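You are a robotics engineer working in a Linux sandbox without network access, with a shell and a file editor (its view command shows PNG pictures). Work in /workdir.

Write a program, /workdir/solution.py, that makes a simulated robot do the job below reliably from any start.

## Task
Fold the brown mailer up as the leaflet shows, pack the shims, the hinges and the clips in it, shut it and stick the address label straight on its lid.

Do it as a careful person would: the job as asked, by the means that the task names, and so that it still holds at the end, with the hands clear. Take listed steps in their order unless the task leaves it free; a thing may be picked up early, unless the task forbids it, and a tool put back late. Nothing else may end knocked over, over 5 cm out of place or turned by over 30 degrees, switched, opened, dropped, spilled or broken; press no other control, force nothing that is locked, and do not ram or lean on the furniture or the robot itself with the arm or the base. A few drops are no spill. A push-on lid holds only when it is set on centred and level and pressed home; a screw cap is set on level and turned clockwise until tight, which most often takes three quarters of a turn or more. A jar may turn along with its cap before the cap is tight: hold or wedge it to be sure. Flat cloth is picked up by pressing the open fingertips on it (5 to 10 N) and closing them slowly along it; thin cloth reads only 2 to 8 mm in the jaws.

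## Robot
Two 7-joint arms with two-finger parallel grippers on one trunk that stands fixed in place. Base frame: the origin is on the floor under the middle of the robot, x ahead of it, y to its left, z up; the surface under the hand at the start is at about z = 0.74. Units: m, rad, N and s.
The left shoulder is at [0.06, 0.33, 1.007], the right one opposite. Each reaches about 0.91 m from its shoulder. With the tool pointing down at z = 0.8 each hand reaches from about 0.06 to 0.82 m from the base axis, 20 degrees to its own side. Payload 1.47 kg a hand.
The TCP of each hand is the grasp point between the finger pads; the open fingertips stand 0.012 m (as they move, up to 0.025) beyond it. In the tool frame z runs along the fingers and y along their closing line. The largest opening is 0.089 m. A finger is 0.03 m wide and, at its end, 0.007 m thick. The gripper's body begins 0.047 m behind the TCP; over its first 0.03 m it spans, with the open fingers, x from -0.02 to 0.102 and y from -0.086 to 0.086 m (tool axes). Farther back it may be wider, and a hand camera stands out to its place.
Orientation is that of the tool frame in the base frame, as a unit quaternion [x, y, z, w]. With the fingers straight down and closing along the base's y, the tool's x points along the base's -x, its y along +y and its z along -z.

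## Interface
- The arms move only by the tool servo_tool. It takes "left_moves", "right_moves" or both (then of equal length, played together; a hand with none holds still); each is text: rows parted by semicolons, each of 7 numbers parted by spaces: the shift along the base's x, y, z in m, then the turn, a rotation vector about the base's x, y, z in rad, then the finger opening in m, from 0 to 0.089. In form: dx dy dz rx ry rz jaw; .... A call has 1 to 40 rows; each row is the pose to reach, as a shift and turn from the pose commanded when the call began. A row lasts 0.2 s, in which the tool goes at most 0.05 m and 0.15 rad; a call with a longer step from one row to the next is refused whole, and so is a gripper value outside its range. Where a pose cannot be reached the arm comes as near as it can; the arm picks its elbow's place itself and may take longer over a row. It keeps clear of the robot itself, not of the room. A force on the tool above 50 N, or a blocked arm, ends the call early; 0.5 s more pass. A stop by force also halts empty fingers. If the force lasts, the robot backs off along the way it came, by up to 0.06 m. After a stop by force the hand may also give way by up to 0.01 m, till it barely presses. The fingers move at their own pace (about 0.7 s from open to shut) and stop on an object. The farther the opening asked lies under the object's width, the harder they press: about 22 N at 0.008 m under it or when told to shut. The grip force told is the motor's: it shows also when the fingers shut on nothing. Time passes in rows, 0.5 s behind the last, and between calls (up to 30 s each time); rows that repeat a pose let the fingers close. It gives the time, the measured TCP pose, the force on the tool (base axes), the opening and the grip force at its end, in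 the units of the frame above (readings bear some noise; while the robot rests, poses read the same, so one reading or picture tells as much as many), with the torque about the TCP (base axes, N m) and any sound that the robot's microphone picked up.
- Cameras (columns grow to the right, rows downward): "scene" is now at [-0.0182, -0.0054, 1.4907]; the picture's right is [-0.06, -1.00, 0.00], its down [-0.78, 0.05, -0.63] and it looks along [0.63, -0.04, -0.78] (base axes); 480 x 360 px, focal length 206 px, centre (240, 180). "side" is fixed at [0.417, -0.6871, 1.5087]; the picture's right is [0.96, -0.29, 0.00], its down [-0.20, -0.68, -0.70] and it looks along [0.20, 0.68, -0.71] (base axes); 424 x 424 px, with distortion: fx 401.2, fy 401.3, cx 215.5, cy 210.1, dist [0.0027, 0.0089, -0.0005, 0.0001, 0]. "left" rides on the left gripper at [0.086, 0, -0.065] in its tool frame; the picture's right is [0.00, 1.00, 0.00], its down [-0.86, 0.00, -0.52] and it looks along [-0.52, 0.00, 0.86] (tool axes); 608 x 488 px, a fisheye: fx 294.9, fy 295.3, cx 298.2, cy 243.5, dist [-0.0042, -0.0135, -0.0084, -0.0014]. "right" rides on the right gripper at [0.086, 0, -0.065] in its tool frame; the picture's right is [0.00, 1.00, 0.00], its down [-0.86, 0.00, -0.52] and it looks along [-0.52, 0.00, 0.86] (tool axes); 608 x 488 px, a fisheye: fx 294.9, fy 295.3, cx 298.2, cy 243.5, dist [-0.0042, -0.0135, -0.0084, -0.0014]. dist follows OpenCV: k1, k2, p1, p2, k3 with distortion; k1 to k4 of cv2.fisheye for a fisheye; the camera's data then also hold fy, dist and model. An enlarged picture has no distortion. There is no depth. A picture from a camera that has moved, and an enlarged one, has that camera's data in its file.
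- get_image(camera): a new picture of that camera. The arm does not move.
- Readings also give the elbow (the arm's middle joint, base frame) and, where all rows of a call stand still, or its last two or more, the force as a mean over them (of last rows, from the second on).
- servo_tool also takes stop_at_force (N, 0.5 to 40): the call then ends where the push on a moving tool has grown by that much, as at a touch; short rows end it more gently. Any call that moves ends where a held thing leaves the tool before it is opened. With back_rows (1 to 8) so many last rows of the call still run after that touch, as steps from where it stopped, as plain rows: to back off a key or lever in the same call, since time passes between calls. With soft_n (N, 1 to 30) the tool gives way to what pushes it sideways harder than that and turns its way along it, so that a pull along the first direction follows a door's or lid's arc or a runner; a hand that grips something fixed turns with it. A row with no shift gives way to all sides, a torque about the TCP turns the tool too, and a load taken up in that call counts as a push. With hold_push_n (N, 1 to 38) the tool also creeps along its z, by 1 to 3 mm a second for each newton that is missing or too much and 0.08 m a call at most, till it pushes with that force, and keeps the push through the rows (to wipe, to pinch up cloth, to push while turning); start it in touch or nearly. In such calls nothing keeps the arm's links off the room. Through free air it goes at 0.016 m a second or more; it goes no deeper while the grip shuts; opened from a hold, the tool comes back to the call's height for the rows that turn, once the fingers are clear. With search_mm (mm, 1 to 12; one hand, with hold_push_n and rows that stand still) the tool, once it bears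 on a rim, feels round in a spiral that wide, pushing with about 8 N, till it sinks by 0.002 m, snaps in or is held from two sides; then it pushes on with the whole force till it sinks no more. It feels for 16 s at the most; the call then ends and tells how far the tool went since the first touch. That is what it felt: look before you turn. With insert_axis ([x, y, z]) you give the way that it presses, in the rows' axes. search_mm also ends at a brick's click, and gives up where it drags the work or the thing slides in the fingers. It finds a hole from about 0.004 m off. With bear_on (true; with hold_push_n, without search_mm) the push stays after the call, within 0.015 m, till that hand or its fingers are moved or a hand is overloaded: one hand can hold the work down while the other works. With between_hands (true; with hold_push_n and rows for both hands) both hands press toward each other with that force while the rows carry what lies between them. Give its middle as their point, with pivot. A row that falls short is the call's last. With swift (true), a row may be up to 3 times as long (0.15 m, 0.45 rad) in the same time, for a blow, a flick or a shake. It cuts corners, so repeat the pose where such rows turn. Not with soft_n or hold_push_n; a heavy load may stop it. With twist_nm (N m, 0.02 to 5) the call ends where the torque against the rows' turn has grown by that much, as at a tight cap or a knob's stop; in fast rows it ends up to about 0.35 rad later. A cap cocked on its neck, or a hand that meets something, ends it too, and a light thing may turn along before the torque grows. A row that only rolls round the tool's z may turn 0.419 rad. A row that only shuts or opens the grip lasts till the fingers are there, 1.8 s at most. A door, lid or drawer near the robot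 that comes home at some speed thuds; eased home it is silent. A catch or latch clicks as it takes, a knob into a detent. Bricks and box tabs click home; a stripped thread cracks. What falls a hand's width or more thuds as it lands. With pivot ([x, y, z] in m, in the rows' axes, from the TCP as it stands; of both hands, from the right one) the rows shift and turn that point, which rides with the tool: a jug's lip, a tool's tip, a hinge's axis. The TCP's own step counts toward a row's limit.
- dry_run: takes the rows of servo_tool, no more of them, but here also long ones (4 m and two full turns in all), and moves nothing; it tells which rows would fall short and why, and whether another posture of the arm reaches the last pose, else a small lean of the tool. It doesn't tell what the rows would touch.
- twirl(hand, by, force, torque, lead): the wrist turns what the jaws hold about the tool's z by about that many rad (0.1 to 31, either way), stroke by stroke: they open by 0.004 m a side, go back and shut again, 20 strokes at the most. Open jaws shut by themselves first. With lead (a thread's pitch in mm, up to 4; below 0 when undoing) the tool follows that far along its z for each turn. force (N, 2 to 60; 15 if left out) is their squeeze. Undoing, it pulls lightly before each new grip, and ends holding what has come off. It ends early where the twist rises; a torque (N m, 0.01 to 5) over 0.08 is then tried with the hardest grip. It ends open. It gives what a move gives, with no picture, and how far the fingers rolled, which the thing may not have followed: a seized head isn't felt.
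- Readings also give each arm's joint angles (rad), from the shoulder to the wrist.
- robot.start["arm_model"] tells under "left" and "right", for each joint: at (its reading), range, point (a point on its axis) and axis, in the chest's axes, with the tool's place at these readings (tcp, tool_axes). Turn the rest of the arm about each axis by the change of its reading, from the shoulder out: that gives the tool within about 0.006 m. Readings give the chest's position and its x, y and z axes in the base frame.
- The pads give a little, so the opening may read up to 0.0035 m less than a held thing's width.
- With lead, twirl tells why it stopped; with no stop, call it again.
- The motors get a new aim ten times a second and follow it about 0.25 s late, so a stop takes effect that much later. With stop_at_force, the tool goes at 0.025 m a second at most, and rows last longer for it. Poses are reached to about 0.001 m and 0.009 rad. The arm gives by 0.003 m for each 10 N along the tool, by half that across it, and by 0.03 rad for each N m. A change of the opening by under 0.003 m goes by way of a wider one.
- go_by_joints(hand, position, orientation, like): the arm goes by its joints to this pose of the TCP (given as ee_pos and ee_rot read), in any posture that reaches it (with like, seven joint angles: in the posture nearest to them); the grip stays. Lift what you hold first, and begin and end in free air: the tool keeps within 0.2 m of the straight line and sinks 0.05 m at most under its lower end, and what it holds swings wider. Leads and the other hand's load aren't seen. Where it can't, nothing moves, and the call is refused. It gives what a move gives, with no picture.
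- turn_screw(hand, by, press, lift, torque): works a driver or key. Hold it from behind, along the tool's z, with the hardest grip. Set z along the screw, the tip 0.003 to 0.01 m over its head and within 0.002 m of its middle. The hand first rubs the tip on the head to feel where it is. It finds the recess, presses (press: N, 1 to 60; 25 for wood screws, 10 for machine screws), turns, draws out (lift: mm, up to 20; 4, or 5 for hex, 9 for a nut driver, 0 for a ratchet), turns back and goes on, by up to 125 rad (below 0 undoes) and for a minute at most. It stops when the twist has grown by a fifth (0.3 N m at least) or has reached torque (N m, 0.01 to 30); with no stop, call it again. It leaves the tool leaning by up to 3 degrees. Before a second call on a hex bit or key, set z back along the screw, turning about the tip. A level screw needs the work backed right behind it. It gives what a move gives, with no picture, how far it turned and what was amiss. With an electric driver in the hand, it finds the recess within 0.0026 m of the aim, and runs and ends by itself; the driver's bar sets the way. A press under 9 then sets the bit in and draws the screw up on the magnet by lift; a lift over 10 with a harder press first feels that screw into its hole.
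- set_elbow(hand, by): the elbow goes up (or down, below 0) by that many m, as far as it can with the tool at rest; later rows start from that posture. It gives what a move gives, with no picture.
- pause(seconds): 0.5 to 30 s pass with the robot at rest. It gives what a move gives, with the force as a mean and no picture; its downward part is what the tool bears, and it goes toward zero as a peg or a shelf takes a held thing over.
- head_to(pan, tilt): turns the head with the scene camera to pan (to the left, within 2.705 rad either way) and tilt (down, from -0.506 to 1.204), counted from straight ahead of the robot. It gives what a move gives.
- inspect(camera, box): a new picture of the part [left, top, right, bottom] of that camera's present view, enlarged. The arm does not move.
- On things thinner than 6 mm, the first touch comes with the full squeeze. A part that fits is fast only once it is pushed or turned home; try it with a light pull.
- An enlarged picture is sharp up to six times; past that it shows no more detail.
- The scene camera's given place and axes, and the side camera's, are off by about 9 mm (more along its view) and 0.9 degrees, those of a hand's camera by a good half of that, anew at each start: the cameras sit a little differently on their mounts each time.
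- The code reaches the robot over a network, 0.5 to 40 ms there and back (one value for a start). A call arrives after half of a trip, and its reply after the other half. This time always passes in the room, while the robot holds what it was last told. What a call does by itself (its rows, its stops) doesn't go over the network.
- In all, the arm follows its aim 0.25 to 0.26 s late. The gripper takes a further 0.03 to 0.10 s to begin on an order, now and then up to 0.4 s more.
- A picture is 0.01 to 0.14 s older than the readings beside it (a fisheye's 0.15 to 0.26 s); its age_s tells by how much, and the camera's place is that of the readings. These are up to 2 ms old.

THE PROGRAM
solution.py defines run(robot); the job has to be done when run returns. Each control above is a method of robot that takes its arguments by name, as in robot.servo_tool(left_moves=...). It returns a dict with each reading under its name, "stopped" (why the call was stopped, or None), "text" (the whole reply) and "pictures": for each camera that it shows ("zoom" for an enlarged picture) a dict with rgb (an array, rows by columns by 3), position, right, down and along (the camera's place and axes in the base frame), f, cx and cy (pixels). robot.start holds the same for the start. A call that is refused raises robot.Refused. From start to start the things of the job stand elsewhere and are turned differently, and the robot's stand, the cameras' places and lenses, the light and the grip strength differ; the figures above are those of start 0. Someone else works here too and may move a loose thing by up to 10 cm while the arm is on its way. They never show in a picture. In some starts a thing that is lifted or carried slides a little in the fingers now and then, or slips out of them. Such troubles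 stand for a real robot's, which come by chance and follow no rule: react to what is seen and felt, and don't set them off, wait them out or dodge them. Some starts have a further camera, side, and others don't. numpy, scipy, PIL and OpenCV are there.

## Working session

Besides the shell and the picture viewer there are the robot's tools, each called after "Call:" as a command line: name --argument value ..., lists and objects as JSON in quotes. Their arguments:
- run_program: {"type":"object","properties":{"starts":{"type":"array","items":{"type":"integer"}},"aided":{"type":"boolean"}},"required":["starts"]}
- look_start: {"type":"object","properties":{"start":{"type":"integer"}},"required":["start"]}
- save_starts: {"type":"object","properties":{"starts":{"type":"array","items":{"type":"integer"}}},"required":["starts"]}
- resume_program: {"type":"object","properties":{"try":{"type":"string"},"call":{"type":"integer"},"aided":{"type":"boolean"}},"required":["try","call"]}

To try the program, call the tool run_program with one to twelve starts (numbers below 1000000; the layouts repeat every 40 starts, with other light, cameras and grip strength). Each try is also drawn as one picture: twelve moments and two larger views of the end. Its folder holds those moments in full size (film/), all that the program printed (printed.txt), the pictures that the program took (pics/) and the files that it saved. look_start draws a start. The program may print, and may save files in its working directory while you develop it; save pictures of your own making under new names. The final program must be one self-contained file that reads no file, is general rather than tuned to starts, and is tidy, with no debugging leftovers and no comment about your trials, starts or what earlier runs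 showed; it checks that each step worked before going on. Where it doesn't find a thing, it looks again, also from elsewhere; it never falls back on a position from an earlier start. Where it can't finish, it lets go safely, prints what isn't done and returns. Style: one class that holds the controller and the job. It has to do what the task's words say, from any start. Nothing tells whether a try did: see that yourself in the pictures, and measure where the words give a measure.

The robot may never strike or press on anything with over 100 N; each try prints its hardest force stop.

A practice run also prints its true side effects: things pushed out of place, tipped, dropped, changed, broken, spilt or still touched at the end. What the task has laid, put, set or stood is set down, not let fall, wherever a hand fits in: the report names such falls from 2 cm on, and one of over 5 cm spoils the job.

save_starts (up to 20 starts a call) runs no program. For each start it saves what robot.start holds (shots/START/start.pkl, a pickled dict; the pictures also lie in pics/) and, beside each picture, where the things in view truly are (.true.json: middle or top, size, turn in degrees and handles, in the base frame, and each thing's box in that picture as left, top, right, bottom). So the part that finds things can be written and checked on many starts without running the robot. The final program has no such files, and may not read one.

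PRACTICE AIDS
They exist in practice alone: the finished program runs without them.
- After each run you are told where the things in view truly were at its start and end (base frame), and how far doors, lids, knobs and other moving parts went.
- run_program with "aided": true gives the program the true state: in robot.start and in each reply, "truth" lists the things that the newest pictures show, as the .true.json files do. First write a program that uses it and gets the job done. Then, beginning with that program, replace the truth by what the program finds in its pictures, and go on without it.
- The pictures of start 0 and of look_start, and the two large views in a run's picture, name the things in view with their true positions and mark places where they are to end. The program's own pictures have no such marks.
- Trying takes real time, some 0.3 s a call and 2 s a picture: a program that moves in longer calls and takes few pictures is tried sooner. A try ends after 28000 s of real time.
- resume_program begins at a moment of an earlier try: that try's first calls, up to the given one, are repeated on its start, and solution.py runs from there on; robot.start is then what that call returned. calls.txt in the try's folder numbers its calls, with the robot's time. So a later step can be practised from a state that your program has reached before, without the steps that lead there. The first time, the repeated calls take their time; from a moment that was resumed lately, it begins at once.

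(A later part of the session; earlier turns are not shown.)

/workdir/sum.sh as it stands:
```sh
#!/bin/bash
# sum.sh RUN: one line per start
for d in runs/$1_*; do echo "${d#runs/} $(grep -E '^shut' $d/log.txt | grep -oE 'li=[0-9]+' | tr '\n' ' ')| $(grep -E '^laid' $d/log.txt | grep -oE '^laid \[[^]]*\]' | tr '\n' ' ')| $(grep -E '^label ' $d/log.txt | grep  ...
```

Call:
run_program --starts '[58,64,65,68,69,88,72,76,79,57]' --aided true

```text
start 58: the program ran to its end; ended at 672 s after 459 calls; force stops 0; side effects: none; picture: runs/098_start58/film.png
truly, at the start (base frame, m): brown mailer middle [0.423, 0.008, 0.741], turned -90.0 degrees; shims middle [0.444, 0.41, 0.748], turned -65.0 degrees; brown mailer inside top [0.427, 0.008, 0.743], turned -90.0 degrees; hinges middle [0.704, 0.233, 0.748], turned 51.0 degrees; clips middle [0.583, 0.41, 0.748], turned -8.0 degrees; address label middle [0.473, -0.404, 0.815], turned -70.0 degrees; brown mailer left inner wall middle [0.423, 0.221, 0.741], turned to 0.0 degrees (shut 90.0, open 0.0); brown mailer left wall top middle [0.423, 0.182, 0.741], turned to 0.0 degrees (shut 90.0, open 0.0); brown mailer left outer wall middle [0.423, 0.143, 0.741], turned to -0.0 degrees (shut 90.0, open 0.0); brown mailer left back ear middle [0.513, 0.128, 0.741], turned to 0.0 degrees (shut 90.0, open 0.0); brown mailer right front ear middle [0.333, -0.111, 0.741], turned to -0.0 degrees (shut 90.0, open 0.0); brown mailer right outer wall middle [0.423, -0.126, 0.741], turned to -0.0 degrees (shut 90.0, open 0.0); brown mailer right wall top middle [0.423, -0.165, 0.741], turned to 0.0 degrees (shut 90.0, open 0.0); brown mailer left front ear middle [0.333, 0.128, 0.741], turned to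 -0.0 degrees (shut 90.0, open 0.0); brown mailer front wall middle [0.332, 0.008, 0.741], turned to -0.0 degrees (shut 90.0, open 0.0); brown mailer right inner wall middle [0.423, -0.204, 0.741], turned to 0.0 degrees (shut 90.0, open 0.0)
truly, at the end (base frame, m): brown mailer middle [0.572, 0.027, 0.741], turned -93.0 degrees; shims middle [0.576, 0.029, 0.751], turned -94.0 degrees; brown mailer inside top [0.575, 0.027, 0.743], turned -93.0 degrees; hinges middle [0.576, 0.025, 0.767], turned 86.0 degrees; clips middle [0.575, 0.028, 0.783], turned -94.0 degrees; address label middle [0.575, 0.003, 0.813], turned -93.0 degrees; brown mailer left wall top middle [0.577, 0.122, 0.813], turned to 90.5 degrees (shut 90.0, open 0.0); brown mailer left outer wall middle [0.578, 0.126, 0.778], turned to 89.6 degrees (shut 90.0, open 0.0); brown mailer left lid wing middle [0.581, 0.114, 0.785], turned to 89.2 degrees (shut 90.0, open 0.0); brown mailer left inner wall middle [0.577, 0.119, 0.778], turned to 89.0 degrees (shut 90.0, open 0.0); brown mailer left back ear middle [0.608, 0.12, 0.776], turned to 89.5 degrees (shut 90.0, open 0.0); brown mailer left front ear middle [0.546, 0.124, 0.776], turned to 89.5 degrees (shut 90.0, open 0.0); brown mailer lid middle [0.574, 0.027, 0.811], turned to 93.0 degrees (shut 90.0, open 0.0); brown mailer back wall middle [0.627, 0.024, 0.778], turned to 89.5 degrees (shut 90.0, open 0.0); brown mailer tuck flap middle [0.52, 0.031, 0.776], turned to 86.5 degrees (shut 90.0, open 0.0); brown mailer front wall middle [0.516, 0.031, 0.777], turned to 89.2 degrees (shut 90.0, open 0.0)
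truly, parts that move: brown mailer left inner wall turns from 90 (shut) to 0 (open) degrees: 0 at the start, -0.2 to 109.3 on the way, 89 at the end; brown mailer left wall top turns from 90 (shut) to 0 (open) degrees: 0 at the start, -0.4 to 99.2 on the way, 90.5 at the end; brown mailer left outer wall turns from 90 (shut) to 0 (open) degrees: -0 at the start, -0 to 90.3 on the way, 89.6 at the end; brown mailer left back ear turns from 90 (shut) to 0 (open) degrees: 0 at the start, -16 to 163.2 on the way, 89.5 at the end; brown mailer right front ear turns from 90 (shut) to 0 (open) degrees: -0 at the start, -29.1 to 172 on the way, 89.5 at the end; brown mailer right outer wall turns from 90 (shut) to 0 (open) degrees: -0 at the start, -0 to 90.3 on the way, 89.6 at the end; brown mailer right wall top turns from 90 (shut) to 0 (open) degrees: 0 at the start, -0.5 to 96.4 on the way, 89.1 at the end; brown mailer left front ear turns from 90 (shut) to 0 (open) degrees: -0 at the start, -12.7 to 172 on the way, 89.5 at the end

start 64: the program ran to its end; ended at 615 s after 405 calls; force stops 0; side effects: none; picture: runs/098_start64/film.png
truly, at the start (base frame, m): brown mailer middle [0.579, -0.105, 0.741], turned -57.0 degrees; shims middle [0.505, 0.238, 0.748], turned 135.0 degrees; brown mailer inside top [0.583, -0.103, 0.743], turned -57.0 degrees; hinges middle [0.598, 0.386, 0.748], turned -114.0 degrees; clips middle [0.722, 0.357, 0.748], turned -172.0 degrees; address label middle [0.523, -0.455, 0.815], turned -87.0 degrees; brown mailer front wall middle [0.503, -0.155, 0.741], turned to 0.0 degrees (shut 90.0, open 0.0); brown mailer left front ear middle [0.438, -0.054, 0.741], turned to -0.0 degrees (shut 90.0,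 open 0.0); brown mailer right front ear middle [0.57, -0.254, 0.741], turned to -0.0 degrees (shut 90.0, open 0.0); brown mailer left outer wall middle [0.505, 0.008, 0.741], turned to -0.0 degrees (shut 90.0, open 0.0); brown mailer left inner wall middle [0.462, 0.073, 0.741], turned to -0.0 degrees (shut 90.0, open 0.0); brown mailer left wall top middle [0.484, 0.04, 0.741], turned to -0.0 degrees (shut 90.0, open 0.0); brown mailer right outer wall middle [0.653, -0.217, 0.741], turned to -0.0 degrees (shut 90.0, open 0.0); brown mailer back wall middle [0.656, -0.054, 0.741], turned to -0.0 degrees (shut 90.0, open 0.0); brown mailer left back ear middle [0.589, 0.045, 0.741], turned to 0.0 degrees (shut 90.0, open 0.0); brown mailer right wall top middle [0.675, -0.25, 0.741], turned to 0.0 degrees (shut 90.0, open 0.0)
truly, at the end (base frame, m): brown mailer middle [0.572, -0.001, 0.741], turned -98.0 degrees; shims middle [0.577, 0.002, 0.751], turned 82.0 degrees; brown mailer inside top [0.576, -0.002, 0.743], turned -98.0 degrees; hinges middle [0.574, -0.003, 0.767], turned -98.0 degrees; clips middle [0.574, -0.003, 0.783], turned 82.0 degrees; address label middle [0.572, -0.021, 0.813], turned -96.0 degrees; brown mailer left wall top middle [0.585, 0.093, 0.814], turned to 89.4 degrees (shut 90.0, open 0.0); brown mailer left outer wall middle [0.586, 0.097, 0.778], turned to 89.6 degrees (shut 90.0, open 0.0); brown mailer left lid wing middle [0.587, 0.085, 0.785], turned to 89.2 degrees (shut 90.0, open 0.0); brown mailer left inner wall middle [0.585, 0.089, 0.778], turned to 90.1 degrees (shut 90.0, open 0.0); brown mailer left front ear middle [0.554, 0.098, 0.777], turned to 89.5 degrees (shut 90.0, open 0.0); brown mailer left back ear middle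 [0.616, 0.089, 0.776], turned to 89.5 degrees (shut 90.0, open 0.0); brown mailer lid middle [0.573, -0.001, 0.811], turned to 92.2 degrees (shut 90.0, open 0.0); brown mailer back wall middle [0.627, -0.009, 0.778], turned to 90.2 degrees (shut 90.0, open 0.0); brown mailer tuck flap middle [0.52, 0.006, 0.776], turned to 87.3 degrees (shut 90.0, open 0.0); brown mailer front wall middle [0.516, 0.007, 0.777], turned to 88.6 degrees (shut 90.0, open 0.0)
truly, parts that move: brown mailer front wall turns from 90 (shut) to 0 (open) degrees: 0 at the start, -1.7 to 150.4 on the way, 88.6 at the end; brown mailer left front ear turns from 90 (shut) to 0 (open) degrees: -0 at the start, -12.8 to 166.5 on the way, 89.5 at the end; brown mailer right front ear turns from 90 (shut) to 0 (open) degrees: -0 at the start, -30.4 to 171.3 on the way, 89.5 at the end; brown mailer left outer wall turns from 90 (shut) to 0 (open) degrees: -0 at the start, -0 to 90.3 on the way, 89.6 at the end; brown mailer left inner wall turns from 90 (shut) to 0 (open) degrees: -0 at the start, -0 to 108.8 on the way, 90.1 at the end; brown mailer left wall top turns from 90 (shut) to 0 (open) degrees: -0 at the start, -0.4 to 97.8 on the way, 89.4 at the end; brown mailer right outer wall turns from 90 (shut) to 0 (open) degrees: -0 at the start, -0 to 90.3 on the way, 89.6 at the end; brown mailer back wall turns from 90 (shut) to 0 (open) degrees: -0 at the start, -0 to 149.3 on the way, 90.2 at the end

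start 65: the program ran to its end; ended at 342 s after 238 calls; force stops 0; side effects: parcel left front ear is still touched; parcel left back ear is still touched; parcel right inner is still touched; picture: runs/098_start65/film.png
truly, at the start (base frame, m): brown mailer middle [0.469, -0.057, 0.741], turned -103.0 degrees; shims middle [0.429, 0.242, 0.748], turned -148.0 degrees; brown mailer inside top [0.473, -0.058, 0.743], turned -103.0 degrees; hinges middle [0.653, 0.129, 0.748], turned 76.0 degrees; clips middle [0.605, 0.303, 0.748], turned 81.0 degrees; address label middle [0.581, -0.38, 0.815], turned -107.0 degrees; brown mailer right front ear middle [0.354, -0.154, 0.741], turned to -0.0 degrees (shut 90.0, open 0.0); brown mailer left inner wall middle [0.516, 0.15, 0.741], turned to 0.0 degrees (shut 90.0, open 0.0); brown mailer front wall middle [0.38, -0.037, 0.741], turned to 0.0 degrees (shut 90.0, open 0.0); brown mailer left front ear middle [0.408, 0.08, 0.741], turned to -0.0 degrees (shut 90.0, open 0.0); brown mailer left wall top middle [0.508, 0.113, 0.741], turned to 0.0 degrees (shut 90.0, open 0.0); brown mailer right outer wall middle [0.439, -0.188, 0.741], turned to -0.0 degrees (shut 90.0, open 0.0); brown mailer left outer wall middle [0.499, 0.074, 0.741], turned to -0.0 degrees (shut 90.0, open 0.0); brown mailer right wall top middle [0.43, -0.226, 0.741], turned to 0.0 degrees (shut 90.0, open 0.0); brown mailer right inner wall middle [0.422, -0.264, 0.741], turned to 0.0 degrees (shut 90.0, open 0.0); brown mailer right back ear middle [0.53, -0.194, 0.741], turned to 0.0 degrees (shut 90.0, open 0.0)
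truly, at the end (base frame, m): brown mailer middle [0.487, -0.003, 0.742], turned -90.0 degrees; shims middle [0.429, 0.38, 0.748], turned -180.0 degrees; brown mailer inside top [0.491, -0.003, 0.743], turned -90.0 degrees; hinges middle [0.749, 0.368, 0.748], turned 135.0 degrees; clips middle [0.647, 0.345, 0.748], turned 135.0 degrees; address label middle [0.581, -0.38, 0.815], turned -107.0 degrees; brown mailer right wall top middle [0.487, -0.102, 0.814], turned to 81.5 degrees (shut 90.0, open 0.0); brown mailer left front ear middle [0.457, 0.092, 0.775], turned to 89.9 degrees (shut 90.0, open 0.0); brown mailer left back ear middle [0.517, 0.092, 0.776], turned to 90.1 degrees (shut 90.0, open 0.0); brown mailer right inner wall middle [0.487, -0.063, 0.816], turned to 9.5 degrees (shut 90.0, open 0.0); brown mailer left outer wall middle [0.486, 0.131, 0.742], turned to 0.0 degrees (shut 90.0, open 0.0); brown mailer right outer wall middle [0.487, -0.103, 0.778], turned to 87.1 degrees (shut 90.0, open 0.0); brown mailer right lid wing middle [0.541, -0.117, 0.867], turned to 1.4 degrees (shut 90.0, open 0.0); brown mailer right back ear middle [0.518, -0.098, 0.776], turned to 89.3 degrees (shut 90.0, open 0.0); brown mailer right front ear middle [0.458, -0.098, 0.775], turned to 89.7 degrees (shut 90.0, open 0.0); brown mailer left wall top middle [0.486, 0.171, 0.742], turned to -0.4 degrees (shut 90.0, open 0.0)
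truly, parts that move: brown mailer right front ear turns from 90 (shut) to 0 (open) degrees: -0 at the start, -38.6 to 170.6 on the way, 89.7 at the end; brown mailer left inner wall turns from 90 (shut) to 0 (open) degrees: 0 at the start, -0.1 to 0.4 on the way, 0.3 at the end; brown mailer front wall turns from 90 (shut) to 0 (open) degrees: 0 at the start, 0 to 153 on the way, 92.1 at the end; brown mailer left front ear turns from 90 (shut) to 0 (open) degrees: -0 at the start, -18.6 to 171.2 on the way, 89.9 at the end; brown mailer left wall top turns from 90 (shut) to 0 (open) degrees: 0 at the start, -0.4 to 0.1 on the way, -0.4 at the end; brown mailer right outer wall turns from 90 (shut) to 0 (open) degrees: -0 at the start, -0 to 88.2 on the way, 87.1 at the end; brown mailer left outer wall turns from 90 (shut) to 0 (open) degrees: -0 at the start, -0 to 1 on the way, 0 at the end; brown mailer right wall top turns from 90 (shut) to 0 (open) degrees: 0 at the start, -0.5 to 82.3 on the way, 81.5 at the end
FAIL ['fold', 'pack', 'shut', 'label'] a side does not fit between the walls

start 68: the program ran to its end; ended at 555 s after 375 calls; force stops 0; side effects: parcel label is still touched; picture: runs/098_start68/film.png
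truly, at the start (base frame, m): brown mailer middle [0.542, 0.037, 0.741], turned -64.0 degrees; shims middle [0.672, 0.441, 0.748], turned 62.0 degrees; brown mailer inside top [0.545, 0.039, 0.743], turned -64.0 degrees; hinges middle [0.681, 0.318, 0.748], turned -178.0 degrees; clips middle [0.45, 0.326, 0.748], turned -125.0 degrees; address label middle [0.527, -0.366, 0.815], turned -89.0 degrees; brown mailer right front ear middle [0.514, -0.11, 0.741], turned to -0.0 degrees (shut 90.0, open 0.0); brown mailer left inner wall middle [0.447, 0.227, 0.741], turned to 0.0 degrees (shut 90.0, open 0.0); brown mailer front wall middle [0.46, -0.004, 0.741], turned to 0.0 degrees (shut 90.0, open 0.0); brown mailer left wall top middle [0.464, 0.193, 0.741], turned to 0.0 degrees (shut 90.0, open 0.0); brown mailer right outer wall middle [0.601, -0.083, 0.741], turned to -0.0 degrees (shut 90.0, open 0.0); brown mailer right wall top middle [0.619, -0.119, 0.741], turned to 0.0 degrees (shut 90.0, open 0.0); brown mailer left back ear middle [0.569, 0.184, 0.741], turned to 0.0 degrees (shut 90.0, open 0.0); brown mailer left outer wall middle [0.482, 0.157, 0.741], turned to -0.0 degrees (shut 90.0, open 0.0); brown mailer right inner wall middle [0.636, -0.153, 0.741], turned to 0.0 degrees (shut 90.0, open 0.0); brown mailer left lid wing middle [0.653, 0.219, 0.741], turned to 0.0 degrees (shut 90.0, open 0.0)
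truly, at the end (base frame, m): brown mailer middle [0.573, 0.028, 0.741], turned -93.0 degrees; shims middle [0.576, 0.026, 0.751], turned 87.0 degrees; brown mailer inside top [0.577, 0.028, 0.743], turned -93.0 degrees; hinges middle [0.578, 0.027, 0.767], turned 87.0 degrees; clips middle [0.575, 0.029, 0.783], turned -93.0 degrees; address label middle [0.38, -0.473, 0.975], turned 27.0 degrees; label feeder middle [0.575, -0.365, 0.777], turned -89.0 degrees
truly, parts that move: brown mailer right front ear turns from 90 (shut) to 0 (open) degrees: -0 at the start, -38.2 to 172 on the way, 89.5 at the end; brown mailer left inner wall turns from 90 (shut) to 0 (open) degrees: 0 at the start, 0 to 109.6 on the way, 90.2 at the end; brown mailer front wall turns from 90 (shut) to 0 (open) degrees: 0 at the start, 0 to 152.9 on the way, 89.9 at the end; brown mailer left wall top turns from 90 (shut) to 0 (open) degrees: 0 at the start, -0.5 to 97.9 on the way, 89.2 at the end; brown mailer right outer wall turns from 90 (shut) to 0 (open) degrees: -0 at the start, -0 to 90.3 on the way, 89.6 at the end; brown mailer right wall top turns from 90 (shut) to 0 (open) degrees: 0 at the start, -0.5 to 98.3 on the way, 86.3 at the end; brown mailer left back ear turns from 90 (shut) to 0 (open) degrees: 0 at the start, -18.5 to 161.4 on the way, 89.5 at the end; brown mailer left outer wall turns from 90 (shut) to 0 (open) degrees: -0 at the start, -0.2 to 90.3 on the way, 89.6 at the end
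FAIL ['label'] the arm does not get where it should

start 69: the program ran to its end; ended at 628 s after 435 calls; force stops 0; side effects: none; picture: runs/098_start69/film.png
truly, at the start (base frame, m): brown mailer middle [0.442, -0.034, 0.741], turned -101.0 degrees; shims middle [0.419, 0.238, 0.748], turned 65.0 degrees; brown mailer inside top [0.446, -0.035, 0.743], turned -101.0 degrees; hinges middle [0.698, 0.33, 0.748], turned 118.0 degrees; clips middle [0.468, 0.387, 0.748], turned 31.0 degrees; address label middle [0.426, -0.371, 0.815], turned -121.0 degrees; brown mailer right outer wall middle [0.415, -0.166, 0.741], turned to -0.0 degrees (shut 90.0, open 0.0); brown mailer right wall top middle [0.408, -0.204, 0.741], turned to 0.0 degrees (shut 90.0, open 0.0); brown mailer right back ear middle [0.507, -0.169, 0.741], turned to 0.0 degrees (shut 90.0, open 0.0); brown mailer right inner wall middle [0.4, -0.242, 0.741], turned to 0.0 degrees (shut 90.0, open 0.0); brown mailer right front ear middle [0.33, -0.134, 0.741], turned to -0.0 degrees (shut 90.0, open 0.0); brown mailer back wall middle [0.532, -0.052, 0.741], turned to -0.0 degrees (shut 90.0, open 0.0); brown mailer front wall middle [0.352, -0.016, 0.741], turned to -0.0 degrees (shut 90.0, open 0.0); brown mailer right lid wing middle [0.597, -0.181, 0.741], turned to 0.0 degrees (shut 90.0, open 0.0); brown mailer lid middle [0.62, -0.07, 0.741], turned to -0.0 degrees (shut 90.0, open 0.0); label feeder middle [0.468, -0.395, 0.777], turned -121.0 degrees
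truly, at the end (base frame, m): brown mailer middle [0.571, 0.027, 0.741], turned -93.0 degrees; shims middle [0.574, 0.026, 0.751], turned 88.0 degrees; brown mailer inside top [0.575, 0.027, 0.743], turned -93.0 degrees; hinges middle [0.574, 0.025, 0.767], turned 88.0 degrees; clips middle [0.575, 0.025, 0.783], turned -92.0 degrees; address label middle [0.573, 0.005, 0.813], turned -91.0 degrees; brown mailer left wall top middle [0.575, 0.122, 0.813], turned to 91.3 degrees (shut 90.0, open 0.0); brown mailer left outer wall middle [0.575, 0.125, 0.778], turned to 89.6 degrees (shut 90.0, open 0.0); brown mailer left lid wing middle [0.579, 0.113, 0.785], turned to 91.2 degrees (shut 90.0, open 0.0); brown mailer left inner wall middle [0.575, 0.118, 0.778], turned to 88.1 degrees (shut 90.0, open 0.0); brown mailer left back ear middle [0.606, 0.121, 0.776], turned to 89.5 degrees (shut 90.0, open 0.0); brown mailer left front ear middle [0.544, 0.123, 0.776], turned to 89.5 degrees (shut 90.0, open 0.0); brown mailer lid middle [0.573, 0.027, 0.811], turned to 93.2 degrees (shut 90.0, open 0.0); brown mailer back wall middle [0.627, 0.024, 0.778], turned to 89.3 degrees (shut 90.0, open 0.0); brown mailer tuck flap middle [0.519, 0.029, 0.776], turned to 86.3 degrees (shut 90.0, open 0.0); brown mailer front wall middle [0.515, 0.03, 0.777], turned to 89.2 degrees (shut 90.0, open 0.0)
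truly, parts that move: brown mailer right outer wall turns from 90 (shut) to 0 (open) degrees: -0 at the start, -0 to 90.3 on the way, 89.6 at the end; brown mailer right wall top turns from 90 (shut) to 0 (open) degrees: 0 at the start, -0.4 to 98.2 on the way, 89.6 at the end; brown mailer right back ear turns from 90 (shut) to 0 (open) degrees: 0 at the start, -17.5 to 160.4 on the way, 89.5 at the end; brown mailer right inner wall turns from 90 (shut) to 0 (open) degrees: 0 at the start, -0.1 to 109.4 on the way, 89.8 at the end; brown mailer right front ear turns from 90 (shut) to 0 (open) degrees: -0 at the start, -37.4 to 171 on the way, 89.5 at the end; brown mailer back wall turns from 90 (shut) to 0 (open) degrees: -0 at the start, -0 to 146.2 on the way, 89.3 at the end; brown mailer front wall turns from 90 (shut) to 0 (open) degrees: -0 at the start, -0.1 to 152.5 on the way, 89.2 at the end; brown mailer right lid wing turns from 90 (shut) to 0 (open) degrees: 0 at the start, 0 to 172 on the way, 89.2 at the end

start 88: the program ran to its end; ended at 694 s after 488 calls; force stops 0; side effects: none; picture: runs/098_start88/film.png
truly, at the start (base frame, m): brown mailer middle [0.492, -0.065, 0.741], turned -65.0 degrees; shims middle [0.452, 0.266, 0.748], turned -97.0 degrees; brown mailer inside top [0.496, -0.063, 0.743], turned -65.0 degrees; hinges middle [0.697, 0.167, 0.748], turned -179.0 degrees; clips middle [0.614, 0.341, 0.748], turned -85.0 degrees; address label middle [0.476, -0.381, 0.815], turned -125.0 degrees; brown mailer left inner wall middle [0.403, 0.128, 0.741], turned to 0.0 degrees (shut 90.0, open 0.0); brown mailer left wall top middle [0.419, 0.093, 0.741], turned to 0.0 degrees (shut 90.0, open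 0.0); brown mailer left back ear middle [0.524, 0.081, 0.741], turned to 0.0 degrees (shut 90.0, open 0.0); brown mailer left outer wall middle [0.436, 0.057, 0.741], turned to -0.0 degrees (shut 90.0, open 0.0); brown mailer left lid wing middle [0.609, 0.114, 0.741], turned to 0.0 degrees (shut 90.0, open 0.0); brown mailer right front ear middle [0.46, -0.211, 0.741], turned to -0.0 degrees (shut 90.0, open 0.0); brown mailer front wall middle [0.409, -0.103, 0.741], turned to 0.0 degrees (shut 90.0, open 0.0); brown mailer right outer wall middle [0.548, -0.187, 0.741], turned to -0.0 degrees (shut 90.0, open 0.0); brown mailer right wall top middle [0.565, -0.223, 0.741], turned to 0.0 degrees (shut 90.0, open 0.0); brown mailer right inner wall middle [0.581, -0.258, 0.741], turned to 0.0 degrees (shut 90.0, open 0.0)
truly, at the end (base frame, m): brown mailer middle [0.571, 0.009, 0.741], turned -95.0 degrees; shims middle [0.574, 0.007, 0.751], turned -95.0 degrees; brown mailer inside top [0.575, 0.009, 0.743], turned -95.0 degrees; hinges middle [0.576, 0.007, 0.767], turned 85.0 degrees; clips middle [0.572, 0.01, 0.783], turned -95.0 degrees; address label middle [0.571, -0.015, 0.813], turned -94.0 degrees; brown mailer left wall top middle [0.579, 0.104, 0.814], turned to 89.7 degrees (shut 90.0, open 0.0); brown mailer left outer wall middle [0.579, 0.107, 0.778], turned to 89.6 degrees (shut 90.0, open 0.0); brown mailer left lid wing middle [0.583, 0.095, 0.785], turned to 90.1 degrees (shut 90.0, open 0.0); brown mailer left inner wall middle [0.579, 0.1, 0.778], turned to 89.7 degrees (shut 90.0, open 0.0); brown mailer left back ear middle [0.61, 0.101, 0.776], turned to 89.5 degrees (shut 90.0, open 0.0); brown mailer left front ear middle [0.548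, 0.107, 0.776], turned to 89.5 degrees (shut 90.0, open 0.0); brown mailer lid middle [0.573, 0.009, 0.811], turned to 93.2 degrees (shut 90.0, open 0.0); brown mailer back wall middle [0.626, 0.004, 0.778], turned to 89.2 degrees (shut 90.0, open 0.0); brown mailer tuck flap middle [0.519, 0.014, 0.776], turned to 86.3 degrees (shut 90.0, open 0.0); brown mailer front wall middle [0.515, 0.014, 0.777], turned to 89.2 degrees (shut 90.0, open 0.0)
truly, parts that move: brown mailer left inner wall turns from 90 (shut) to 0 (open) degrees: 0 at the start, 0 to 108.6 on the way, 89.7 at the end; brown mailer left wall top turns from 90 (shut) to 0 (open) degrees: 0 at the start, -0.5 to 98 on the way, 89.7 at the end; brown mailer left back ear turns from 90 (shut) to 0 (open) degrees: 0 at the start, -22.9 to 164.5 on the way, 89.5 at the end; brown mailer left outer wall turns from 90 (shut) to 0 (open) degrees: -0 at the start, -0 to 90.3 on the way, 89.6 at the end; brown mailer left lid wing turns from 90 (shut) to 0 (open) degrees: 0 at the start, -0.8 to 172 on the way, 90.1 at the end; brown mailer right front ear turns from 90 (shut) to 0 (open) degrees: -0 at the start, -30.3 to 168.4 on the way, 89.5 at the end; brown mailer front wall turns from 90 (shut) to 0 (open) degrees: 0 at the start, -0.1 to 150.8 on the way, 89.2 at the end; brown mailer right outer wall turns from 90 (shut) to 0 (open) degrees: -0 at the start, -0 to 90.3 on the way, 89.6 at the end

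start 72: the program ran to its end; ended at 684 s after 467 calls; force stops 0; side effects: none; picture: runs/098_start72/film.png
truly, at the start (base frame, m): brown mailer middle [0.468, -0.067, 0.741], turned -120.0 degrees; shims middle [0.497, 0.413, 0.748], turned 146.0 degrees; brown mailer inside top [0.472, -0.069, 0.743], turned -120.0 degrees; hinges middle [0.69, 0.194, 0.748], turned 112.0 degrees; clips middle [0.618, 0.301, 0.748], turned -173.0 degrees; address label middle [0.543, -0.395, 0.815], turned -73.0 degrees; brown mailer right outer wall middle [0.402, -0.184, 0.741], turned to -0.0 degrees (shut 90.0, open 0.0); brown mailer right wall top middle [0.382, -0.218, 0.741], turned to 0.0 degrees (shut 90.0, open 0.0); brown mailer right back ear middle [0.487, -0.216, 0.741], turned to 0.0 degrees (shut 90.0, open 0.0); brown mailer right inner wall middle [0.363, -0.252, 0.741], turned to 0.0 degrees (shut 90.0, open 0.0); brown mailer right front ear middle [0.331, -0.126, 0.741], turned to -0.0 degrees (shut 90.0, open 0.0); brown mailer back wall middle [0.548, -0.112, 0.741], turned to -0.0 degrees (shut 90.0, open 0.0); brown mailer front wall middle [0.389, -0.022, 0.741], turned to 0.0 degrees (shut 90.0, open 0.0); brown mailer right lid wing middle [0.569, -0.255, 0.741], turned to 0.0 degrees (shut 90.0, open 0.0); brown mailer lid middle [0.626, -0.157, 0.741], turned to -0.0 degrees (shut 90.0, open 0.0); label feeder middle [0.589, -0.381, 0.777], turned -73.0 degrees
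truly, at the end (base frame, m): brown mailer middle [0.571, 0.009, 0.741], turned -95.0 degrees; shims middle [0.573, 0.006, 0.751], turned 85.0 degrees; brown mailer inside top [0.575, 0.008, 0.743], turned -95.0 degrees; hinges middle [0.575, 0.005, 0.767], turned 85.0 degrees; clips middle [0.575, 0.011, 0.783], turned 85.0 degrees; address label middle [0.57, -0.012, 0.813], turned -93.0 degrees; brown mailer left wall top middle [0.579, 0.103, 0.814], turned to 88.9 degrees (shut 90.0, open 0.0); brown mailer left outer wall middle [0.58, 0.107, 0.778], turned to 89.6 degrees (shut 90.0, open 0.0); brown mailer left lid wing middle [0.582, 0.095, 0.785], turned to 89.2 degrees (shut 90.0, open 0.0); brown mailer left inner wall middle [0.579, 0.1, 0.778], turned to 90.5 degrees (shut 90.0, open 0.0); brown mailer left back ear middle [0.61, 0.1, 0.776], turned to 89.5 degrees (shut 90.0, open 0.0); brown mailer left front ear middle [0.548, 0.106, 0.776], turned to 89.5 degrees (shut 90.0, open 0.0); brown mailer lid middle [0.572, 0.008, 0.811], turned to 92.7 degrees (shut 90.0, open 0.0); brown mailer back wall middle [0.626, 0.003, 0.778], turned to 89.7 degrees (shut 90.0, open 0.0); brown mailer tuck flap middle [0.519, 0.013, 0.776], turned to 86.8 degrees (shut 90.0, open 0.0); brown mailer front wall middle [0.515, 0.014, 0.777], turned to 89.2 degrees (shut 90.0, open 0.0)
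truly, parts that move: brown mailer right outer wall turns from 90 (shut) to 0 (open) degrees: -0 at the start, -0.2 to 90.3 on the way, 89.6 at the end; brown mailer right wall top turns from 90 (shut) to 0 (open) degrees: 0 at the start, -0.5 to 99.4 on the way, 88.9 at the end; brown mailer right back ear turns from 90 (shut) to 0 (open) degrees: 0 at the start, -17.6 to 162.5 on the way, 89.5 at the end; brown mailer right inner wall turns from 90 (shut) to 0 (open) degrees: 0 at the start, -0.5 to 109.3 on the way, 90.6 at the end; brown mailer right front ear turns from 90 (shut) to 0 (open) degrees: -0 at the start, -34.5 to 172 on the way, 89.5 at the end; brown mailer back wall turns from 90 (shut) to 0 (open) degrees: -0 at the start, -0 to 146.2 on the way, 89.7 at the end; brown mailer front wall turns from 90 (shut) to 0 (open) degrees: 0 at the start, 0 to 151.6 on the way, 89.2 at the end; brown mailer right lid wing turns from 90 (shut) to 0 (open) degrees: 0 at the start, 0 to 172 on the way, 89.2 at the end

start 76: the program ran to its end; ended at 713 s after 489 calls; force stops 0; side effects: none; picture: runs/098_start76/film.png
truly, at the start (base frame, m): brown mailer middle [0.441, 0.02, 0.741], turned -103.0 degrees; shims middle [0.489, 0.313, 0.748], turned -7.0 degrees; brown mailer inside top [0.445, 0.019, 0.743], turned -103.0 degrees; hinges middle [0.722, 0.201, 0.748], turned -65.0 degrees; clips middle [0.654, 0.324, 0.748], turned -158.0 degrees; address label middle [0.592, -0.443, 0.815], turned -118.0 degrees; brown mailer right lid wing middle [0.593, -0.131, 0.741], turned to 0.0 degrees (shut 90.0, open 0.0); brown mailer right back ear middle [0.503, -0.117, 0.741], turned to 0.0 degrees (shut 90.0, open 0.0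); brown mailer right inner wall middle [0.394, -0.187, 0.741], turned to 0.0 degrees (shut 90.0, open 0.0); brown mailer right wall top middle [0.403, -0.15, 0.741], turned to 0.0 degrees (shut 90.0, open 0.0); brown mailer right outer wall middle [0.411, -0.111, 0.741], turned to -0.0 degrees (shut 90.0, open 0.0); brown mailer left front ear middle [0.38, 0.156, 0.741], turned to -0.0 degrees (shut 90.0, open 0.0); brown mailer left wall top middle [0.479, 0.189, 0.741], turned to 0.0 degrees (shut 90.0, open 0.0); brown mailer left outer wall middle [0.471, 0.151, 0.741], turned to -0.0 degrees (shut 90.0, open 0.0); brown mailer left inner wall middle [0.488, 0.227, 0.741], turned to 0.0 degrees (shut 90.0, open 0.0); brown mailer lid middle [0.618, -0.02, 0.741], turned to -0.0 degrees (shut 90.0, open 0.0)
truly, at the end (base frame, m): brown mailer middle [0.571, -0.008, 0.741], turned -97.0 degrees; shims middle [0.575, -0.009, 0.751], turned -97.0 degrees; brown mailer inside top [0.575, -0.009, 0.743], turned -97.0 degrees; hinges middle [0.575, -0.01, 0.767], turned -96.0 degrees; clips middle [0.574, -0.01, 0.783], turned 84.0 degrees; address label middle [0.572, -0.032, 0.813], turned -95.0 degrees; brown mailer left wall top middle [0.582, 0.086, 0.814], turned to 85.6 degrees (shut 90.0, open 0.0); brown mailer left outer wall middle [0.583, 0.089, 0.778], turned to 89.6 degrees (shut 90.0, open 0.0); brown mailer left lid wing middle [0.585, 0.078, 0.785], turned to 89.2 degrees (shut 90.0, open 0.0); brown mailer left inner wall middle [0.582, 0.082, 0.779], turned to 93.8 degrees (shut 90.0, open 0.0); brown mailer left back ear middle [0.613, 0.082, 0.776], turned to 89.5 degrees (shut 90.0, open 0.0); brown mailer left front ear middle [0.551, 0.09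, 0.776], turned to 89.5 degrees (shut 90.0, open 0.0); brown mailer lid middle [0.573, -0.009, 0.811], turned to 92.5 degrees (shut 90.0, open 0.0); brown mailer back wall middle [0.626, -0.015, 0.778], turned to 89.9 degrees (shut 90.0, open 0.0); brown mailer tuck flap middle [0.519, -0.002, 0.776], turned to 87.0 degrees (shut 90.0, open 0.0); brown mailer front wall middle [0.516, -0.002, 0.777], turned to 89.2 degrees (shut 90.0, open 0.0)
truly, parts that move: brown mailer right lid wing turns from 90 (shut) to 0 (open) degrees: 0 at the start, 0 to 172 on the way, 89.2 at the end; brown mailer right back ear turns from 90 (shut) to 0 (open) degrees: 0 at the start, -22 to 164.4 on the way, 89.5 at the end; brown mailer right inner wall turns from 90 (shut) to 0 (open) degrees: 0 at the start, -0.3 to 110.7 on the way, 91.6 at the end; brown mailer right wall top turns from 90 (shut) to 0 (open) degrees: 0 at the start, -0.4 to 98.5 on the way, 87.8 at the end; brown mailer right outer wall turns from 90 (shut) to 0 (open) degrees: -0 at the start, -0 to 90.3 on the way, 89.6 at the end; brown mailer left front ear turns from 90 (shut) to 0 (open) degrees: -0 at the start, -17.4 to 168.6 on the way, 89.5 at the end; brown mailer left wall top turns from 90 (shut) to 0 (open) degrees: 0 at the start, -0.4 to 98.9 on the way, 85.6 at the end; brown mailer left outer wall turns from 90 (shut) to 0 (open) degrees: -0 at the start, -0 to 90.3 on the way, 89.6 at the end

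start 79: the program ran to its end; ended at 647 s after 423 calls; force stops 0; side effects: none; picture: runs/098_start79/film.png
truly, at the start (base frame, m): brown mailer middle [0.501, -0.113, 0.741], turned -60.0 degrees; shims middle [0.502, 0.351, 0.748], turned 96.0 degrees; brown mailer inside top [0.505, -0.111, 0.743], turned -60.0 degrees; hinges middle [0.663, 0.347, 0.748], turned 161.0 degrees; clips middle [0.566, 0.189, 0.748], turned -101.0 degrees; address label middle [0.442, -0.398, 0.815], turned -60.0 degrees; brown mailer left inner wall middle [0.394, 0.07, 0.741], turned to 0.0 degrees (shut 90.0, open 0.0); brown mailer front wall middle [0.422, -0.159, 0.741], turned to 0.0 degrees (shut 90.0, open 0.0); brown mailer left wall top middle [0.414, 0.037, 0.741], turned to 0.0 degrees (shut 90.0, open 0.0); brown mailer left front ear middle [0.363, -0.056, 0.741], turned to -0.0 degrees (shut 90.0, open 0.0); brown mailer left back ear middle [0.519, 0.035, 0.741], turned to 0.0 degrees (shut 90.0, open 0.0); brown mailer right front ear middle [0.484, -0.262, 0.741], turned to -0.0 degrees (shut 90.0, open 0.0); brown mailer left outer wall middle [0.433, 0.003, 0.741], turned to -0.0 degrees (shut 90.0, open 0.0); brown mailer right outer wall middle [0.569, -0.23, 0.741], turned to -0.0 degrees (shut 90.0, open 0.0); brown mailer back wall middle [0.58, -0.067, 0.741], turned to -0.0 degrees (shut 90.0, open 0.0); brown mailer left lid wing middle [0.6, 0.076, 0.741], turned to 0.0 degrees (shut 90.0, open 0.0)
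truly, at the end (base frame, m): brown mailer middle [0.57, 0.067, 0.741], turned -78.0 degrees; shims middle [0.575, 0.065, 0.751], turned 102.0 degrees; brown mailer inside top [0.573, 0.068, 0.743], turned -78.0 degrees; hinges middle [0.573, 0.07, 0.767], turned 103.0 degrees; clips middle [0.572, 0.065, 0.783], turned -77.0 degrees; address label middle [0.577, 0.044, 0.813], turned -78.0 degrees; brown mailer left wall top middle [0.549, 0.16, 0.814], turned to 88.6 degrees (shut 90.0, open 0.0); brown mailer left outer wall middle [0.548, 0.164, 0.778], turned to 89.6 degrees (shut 90.0, open 0.0); brown mailer left lid wing middle [0.554, 0.153, 0.785], turned to 89.2 degrees (shut 90.0, open 0.0); brown mailer left inner wall middle [0.55, 0.157, 0.778], turned to 90.9 degrees (shut 90.0, open 0.0); brown mailer left front ear middle [0.519, 0.153, 0.776], turned to 89.5 degrees (shut 90.0, open 0.0); brown mailer left back ear middle [0.579, 0.167, 0.776], turned to 89.5 degrees (shut 90.0, open 0.0); brown mailer lid middle [0.571, 0.068, 0.811], turned to 92.3 degrees (shut 90.0, open 0.0); brown mailer back wall middle [0.624, 0.079, 0.778], turned to 90.2 degrees (shut 90.0, open 0.0); brown mailer tuck flap middle [0.518, 0.056, 0.776], turned to 87.3 degrees (shut 90.0, open 0.0); brown mailer front wall middle [0.515, 0.055, 0.777], turned to 89.2 degrees (shut 90.0, open 0.0)
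truly, parts that move: brown mailer left inner wall turns from 90 (shut) to 0 (open) degrees: 0 at the start, 0 to 109.6 on the way, 90.9 at the end; brown mailer front wall turns from 90 (shut) to 0 (open) degrees: 0 at the start, 0 to 151.6 on the way, 89.2 at the end; brown mailer left wall top turns from 90 (shut) to 0 (open) degrees: 0 at the start, -0.4 to 97.5 on the way, 88.6 at the end; brown mailer left front ear turns from 90 (shut) to 0 (open) degrees: -0 at the start, -14 to 168.6 on the way, 89.5 at the end; brown mailer left back ear turns from 90 (shut) to 0 (open) degrees: 0 at the start, -15.5 to 161.7 on the way, 89.5 at the end; brown mailer right front ear turns from 90 (shut) to 0 (open) degrees: -0 at the start, -29.7 to 171 on the way, 89.5 at the end; brown mailer left outer wall turns from 90 (shut) to 0 (open) degrees: -0 at the start, -0 to 90 on the way, 89.6 at the end; brown mailer right outer wall turns from 90 (shut) to 0 (open) degrees: -0 at the start, -0 to 90.3 on the way, 89.6 at the end

start 57: the program ran to its end; ended at 575 s after 394 calls; force stops 0; side effects: parcel label is still touched; picture: runs/098_start57/film.png
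truly, at the start (base frame, m): brown mailer middle [0.572, 0.043, 0.741], turned -93.0 degrees; shims middle [0.584, 0.37, 0.748], turned -164.0 degrees; brown mailer inside top [0.576, 0.043, 0.743], turned -93.0 degrees; hinges middle [0.718, 0.308, 0.748], turned 107.0 degrees; clips middle [0.794, 0.443, 0.748], turned 155.0 degrees; address label middle [0.516, -0.32, 0.815], turned -89.0 degrees; brown mailer right front ear middle [0.476, -0.072, 0.741], turned to -0.0 degrees (shut 90.0, open 0.0); brown mailer right wall top middle [0.564, -0.13, 0.741], turned to 0.0 degrees (shut 90.0, open 0.0); brown mailer right outer wall middle [0.566, -0.091, 0.741], turned to -0.0 degrees (shut 90.0, open 0.0); brown mailer right inner wall middle [0.562, -0.169, 0.741], turned to 0.0 degrees (shut 90.0, open 0.0); brown mailer front wall middle [0.481, 0.048, 0.741], turned to 0.0 degrees (shut 90.0, open 0.0); label feeder middle [0.564, -0.319, 0.777], turned -89.0 degrees; brown mailer right back ear middle [0.656, -0.081, 0.741], turned to 0.0 degrees (shut 90.0, open 0.0); brown mailer left front ear middle [0.488, 0.167, 0.741], turned to -0.0 degrees (shut 90.0, open 0.0); brown mailer back wall middle [0.664, 0.039, 0.741], turned to -0.0 degrees (shut 90.0, open 0.0); brown mailer left inner wall middle [0.583, 0.256, 0.741], turned to 0.0 degrees (shut 90.0, open 0.0)
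truly, at the end (base frame, m): brown mailer middle [0.57, 0.101, 0.741], turned -73.0 degrees; shims middle [0.575, 0.101, 0.751], turned 107.0 degrees; brown mailer inside top [0.573, 0.103, 0.743], turned -73.0 degrees; hinges middle [0.574, 0.1, 0.767], turned 107.0 degrees; clips middle [0.573, 0.1, 0.783], turned 107.0 degrees; address label middle [0.381, -0.449, 0.97], turned 31.0 degrees; label feeder middle [0.564, -0.319, 0.777], turned -89.0 degrees
truly, parts that move: brown mailer right front ear turns from 90 (shut) to 0 (open) degrees: -0 at the start, -33.3 to 168.8 on the way, 89.5 at the end; brown mailer right wall top turns from 90 (shut) to 0 (open) degrees: 0 at the start, -0.4 to 98.4 on the way, 85.1 at the end; brown mailer right outer wall turns from 90 (shut) to 0 (open) degrees: -0 at the start, -0 to 90.3 on the way, 89.6 at the end; brown mailer right inner wall turns from 90 (shut) to 0 (open) degrees: 0 at the start, -0.2 to 109.6 on the way, 94.3 at the end; brown mailer front wall turns from 90 (shut) to 0 (open) degrees: 0 at the start, -0.1 to 152.6 on the way, 89.2 at the end; brown mailer right back ear turns from 90 (shut) to 0 (open) degrees: 0 at the start, -22.7 to 162.9 on the way, 89.5 at the end; brown mailer left front ear turns from 90 (shut) to 0 (open) degrees: -0 at the start, -16.1 to 169.4 on the way, 89.5 at the end; brown mailer back wall turns from 90 (shut) to 0 (open) degrees: -0 at the start, -0 to 148 on the way, 91.1 at the end
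FAIL ['label'] the arm does not get where it should
```

```bash
cd /workdir; ./sum.sh 098; grep -h '   !' runs/098_*/log.txt | sed -E 's/\[.(right|left) hand out of reach[^]]*\]/\1/; s/row [0-9]+//g; s/short by.*//; s/ [ow]+ [0-9]+//' | cut -c1-90 | sort | uniq -c | sort -rn | head -14
```

```text
098_start57 li=91 | |  | caught 0 rock 0 latch 3 picks 6 ['guarded:1372', 'work:1271', 'f:1396', 'stick_label:1110', 'take_label:1082', 'aside:292', 'go:1345', 'go:226', 'play:273'] RuntimeError('the arm does not get where it should')
098_start58 li=92 | laid [ 0.7 -1.   0.3] | label [23, 3, 73] y1 t2 | caught 0 rock 0 latch 0 picks 8 
098_start64 li=92 | laid [-0.4  0.   1.6] | label [20, 1, 73] y2 t2 | caught 0 rock 0 latch 2 picks 4 
098_start65 | |  | caught 4 rock 0 latch 0 picks 3 ['guarded:1372', 'work:1266', 'f:1396', 'fold_sides:1189', 'tip_over:836', 'tries:128'] RuntimeError('a side does not fit between the walls')
098_start68 li=82 | |  | caught 0 rock 0 latch 0 picks 5 ['guarded:1372', 'work:1271', 'f:1396', 'stick_label:1110', 'take_label:1082', 'aside:292', 'go:1345', 'go:226', 'play:273'] RuntimeError('the arm does not get where it should')
098_start69 li=93 | laid [ 1.1 -2.   2. ] | label [22, 2, 73] y2 t2 | caught 0 rock 0 latch 1 picks 5 
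098_start72 li=92 | laid [-2.4  0.2  1.8] | label [21, 0, 73] y2 t2 | caught 0 rock 0 latch 1 picks 5 
098_start76 li=92 | laid [-0.9 -3.2  0.7] | label [24, 2, 73] y2 t2 | caught 0 rock 0 latch 2 picks 8 
098_start79 li=91 | laid [-0.9 -3.5 -0.8] | label [25, 1, 73] y-1 t2 | caught 0 rock 0 latch 0 picks 6 
098_start88 li=93 | laid [-0.3 -4.   2. ] | label [24, 1, 73] y1 t2 | caught 0 rock 0 latch 0 picks 6 
     46    ! [] stopped in  (right hand): the force on the tool changed by as muc 
     20    ! right  (: joint 6, 7 at its end (1 is at the shoulder); 
     18    ! ['heard: click, click']  
     14    ! [] stopped in  (left hand): the held thing left the tool; the comman 
     10    ! [] stopped in  (right hand): the held thing left the tool; the comma 
      7    ! right  (: the arm would meet the robot's body; 
      4    ! [] stopped in  (left hand): the force on the tool changed by as much 
      3    ! left  (: the arm would meet the other arm; 
      1    ! [] stopped in  (left hand): the held thing left the tool; the comma 
```

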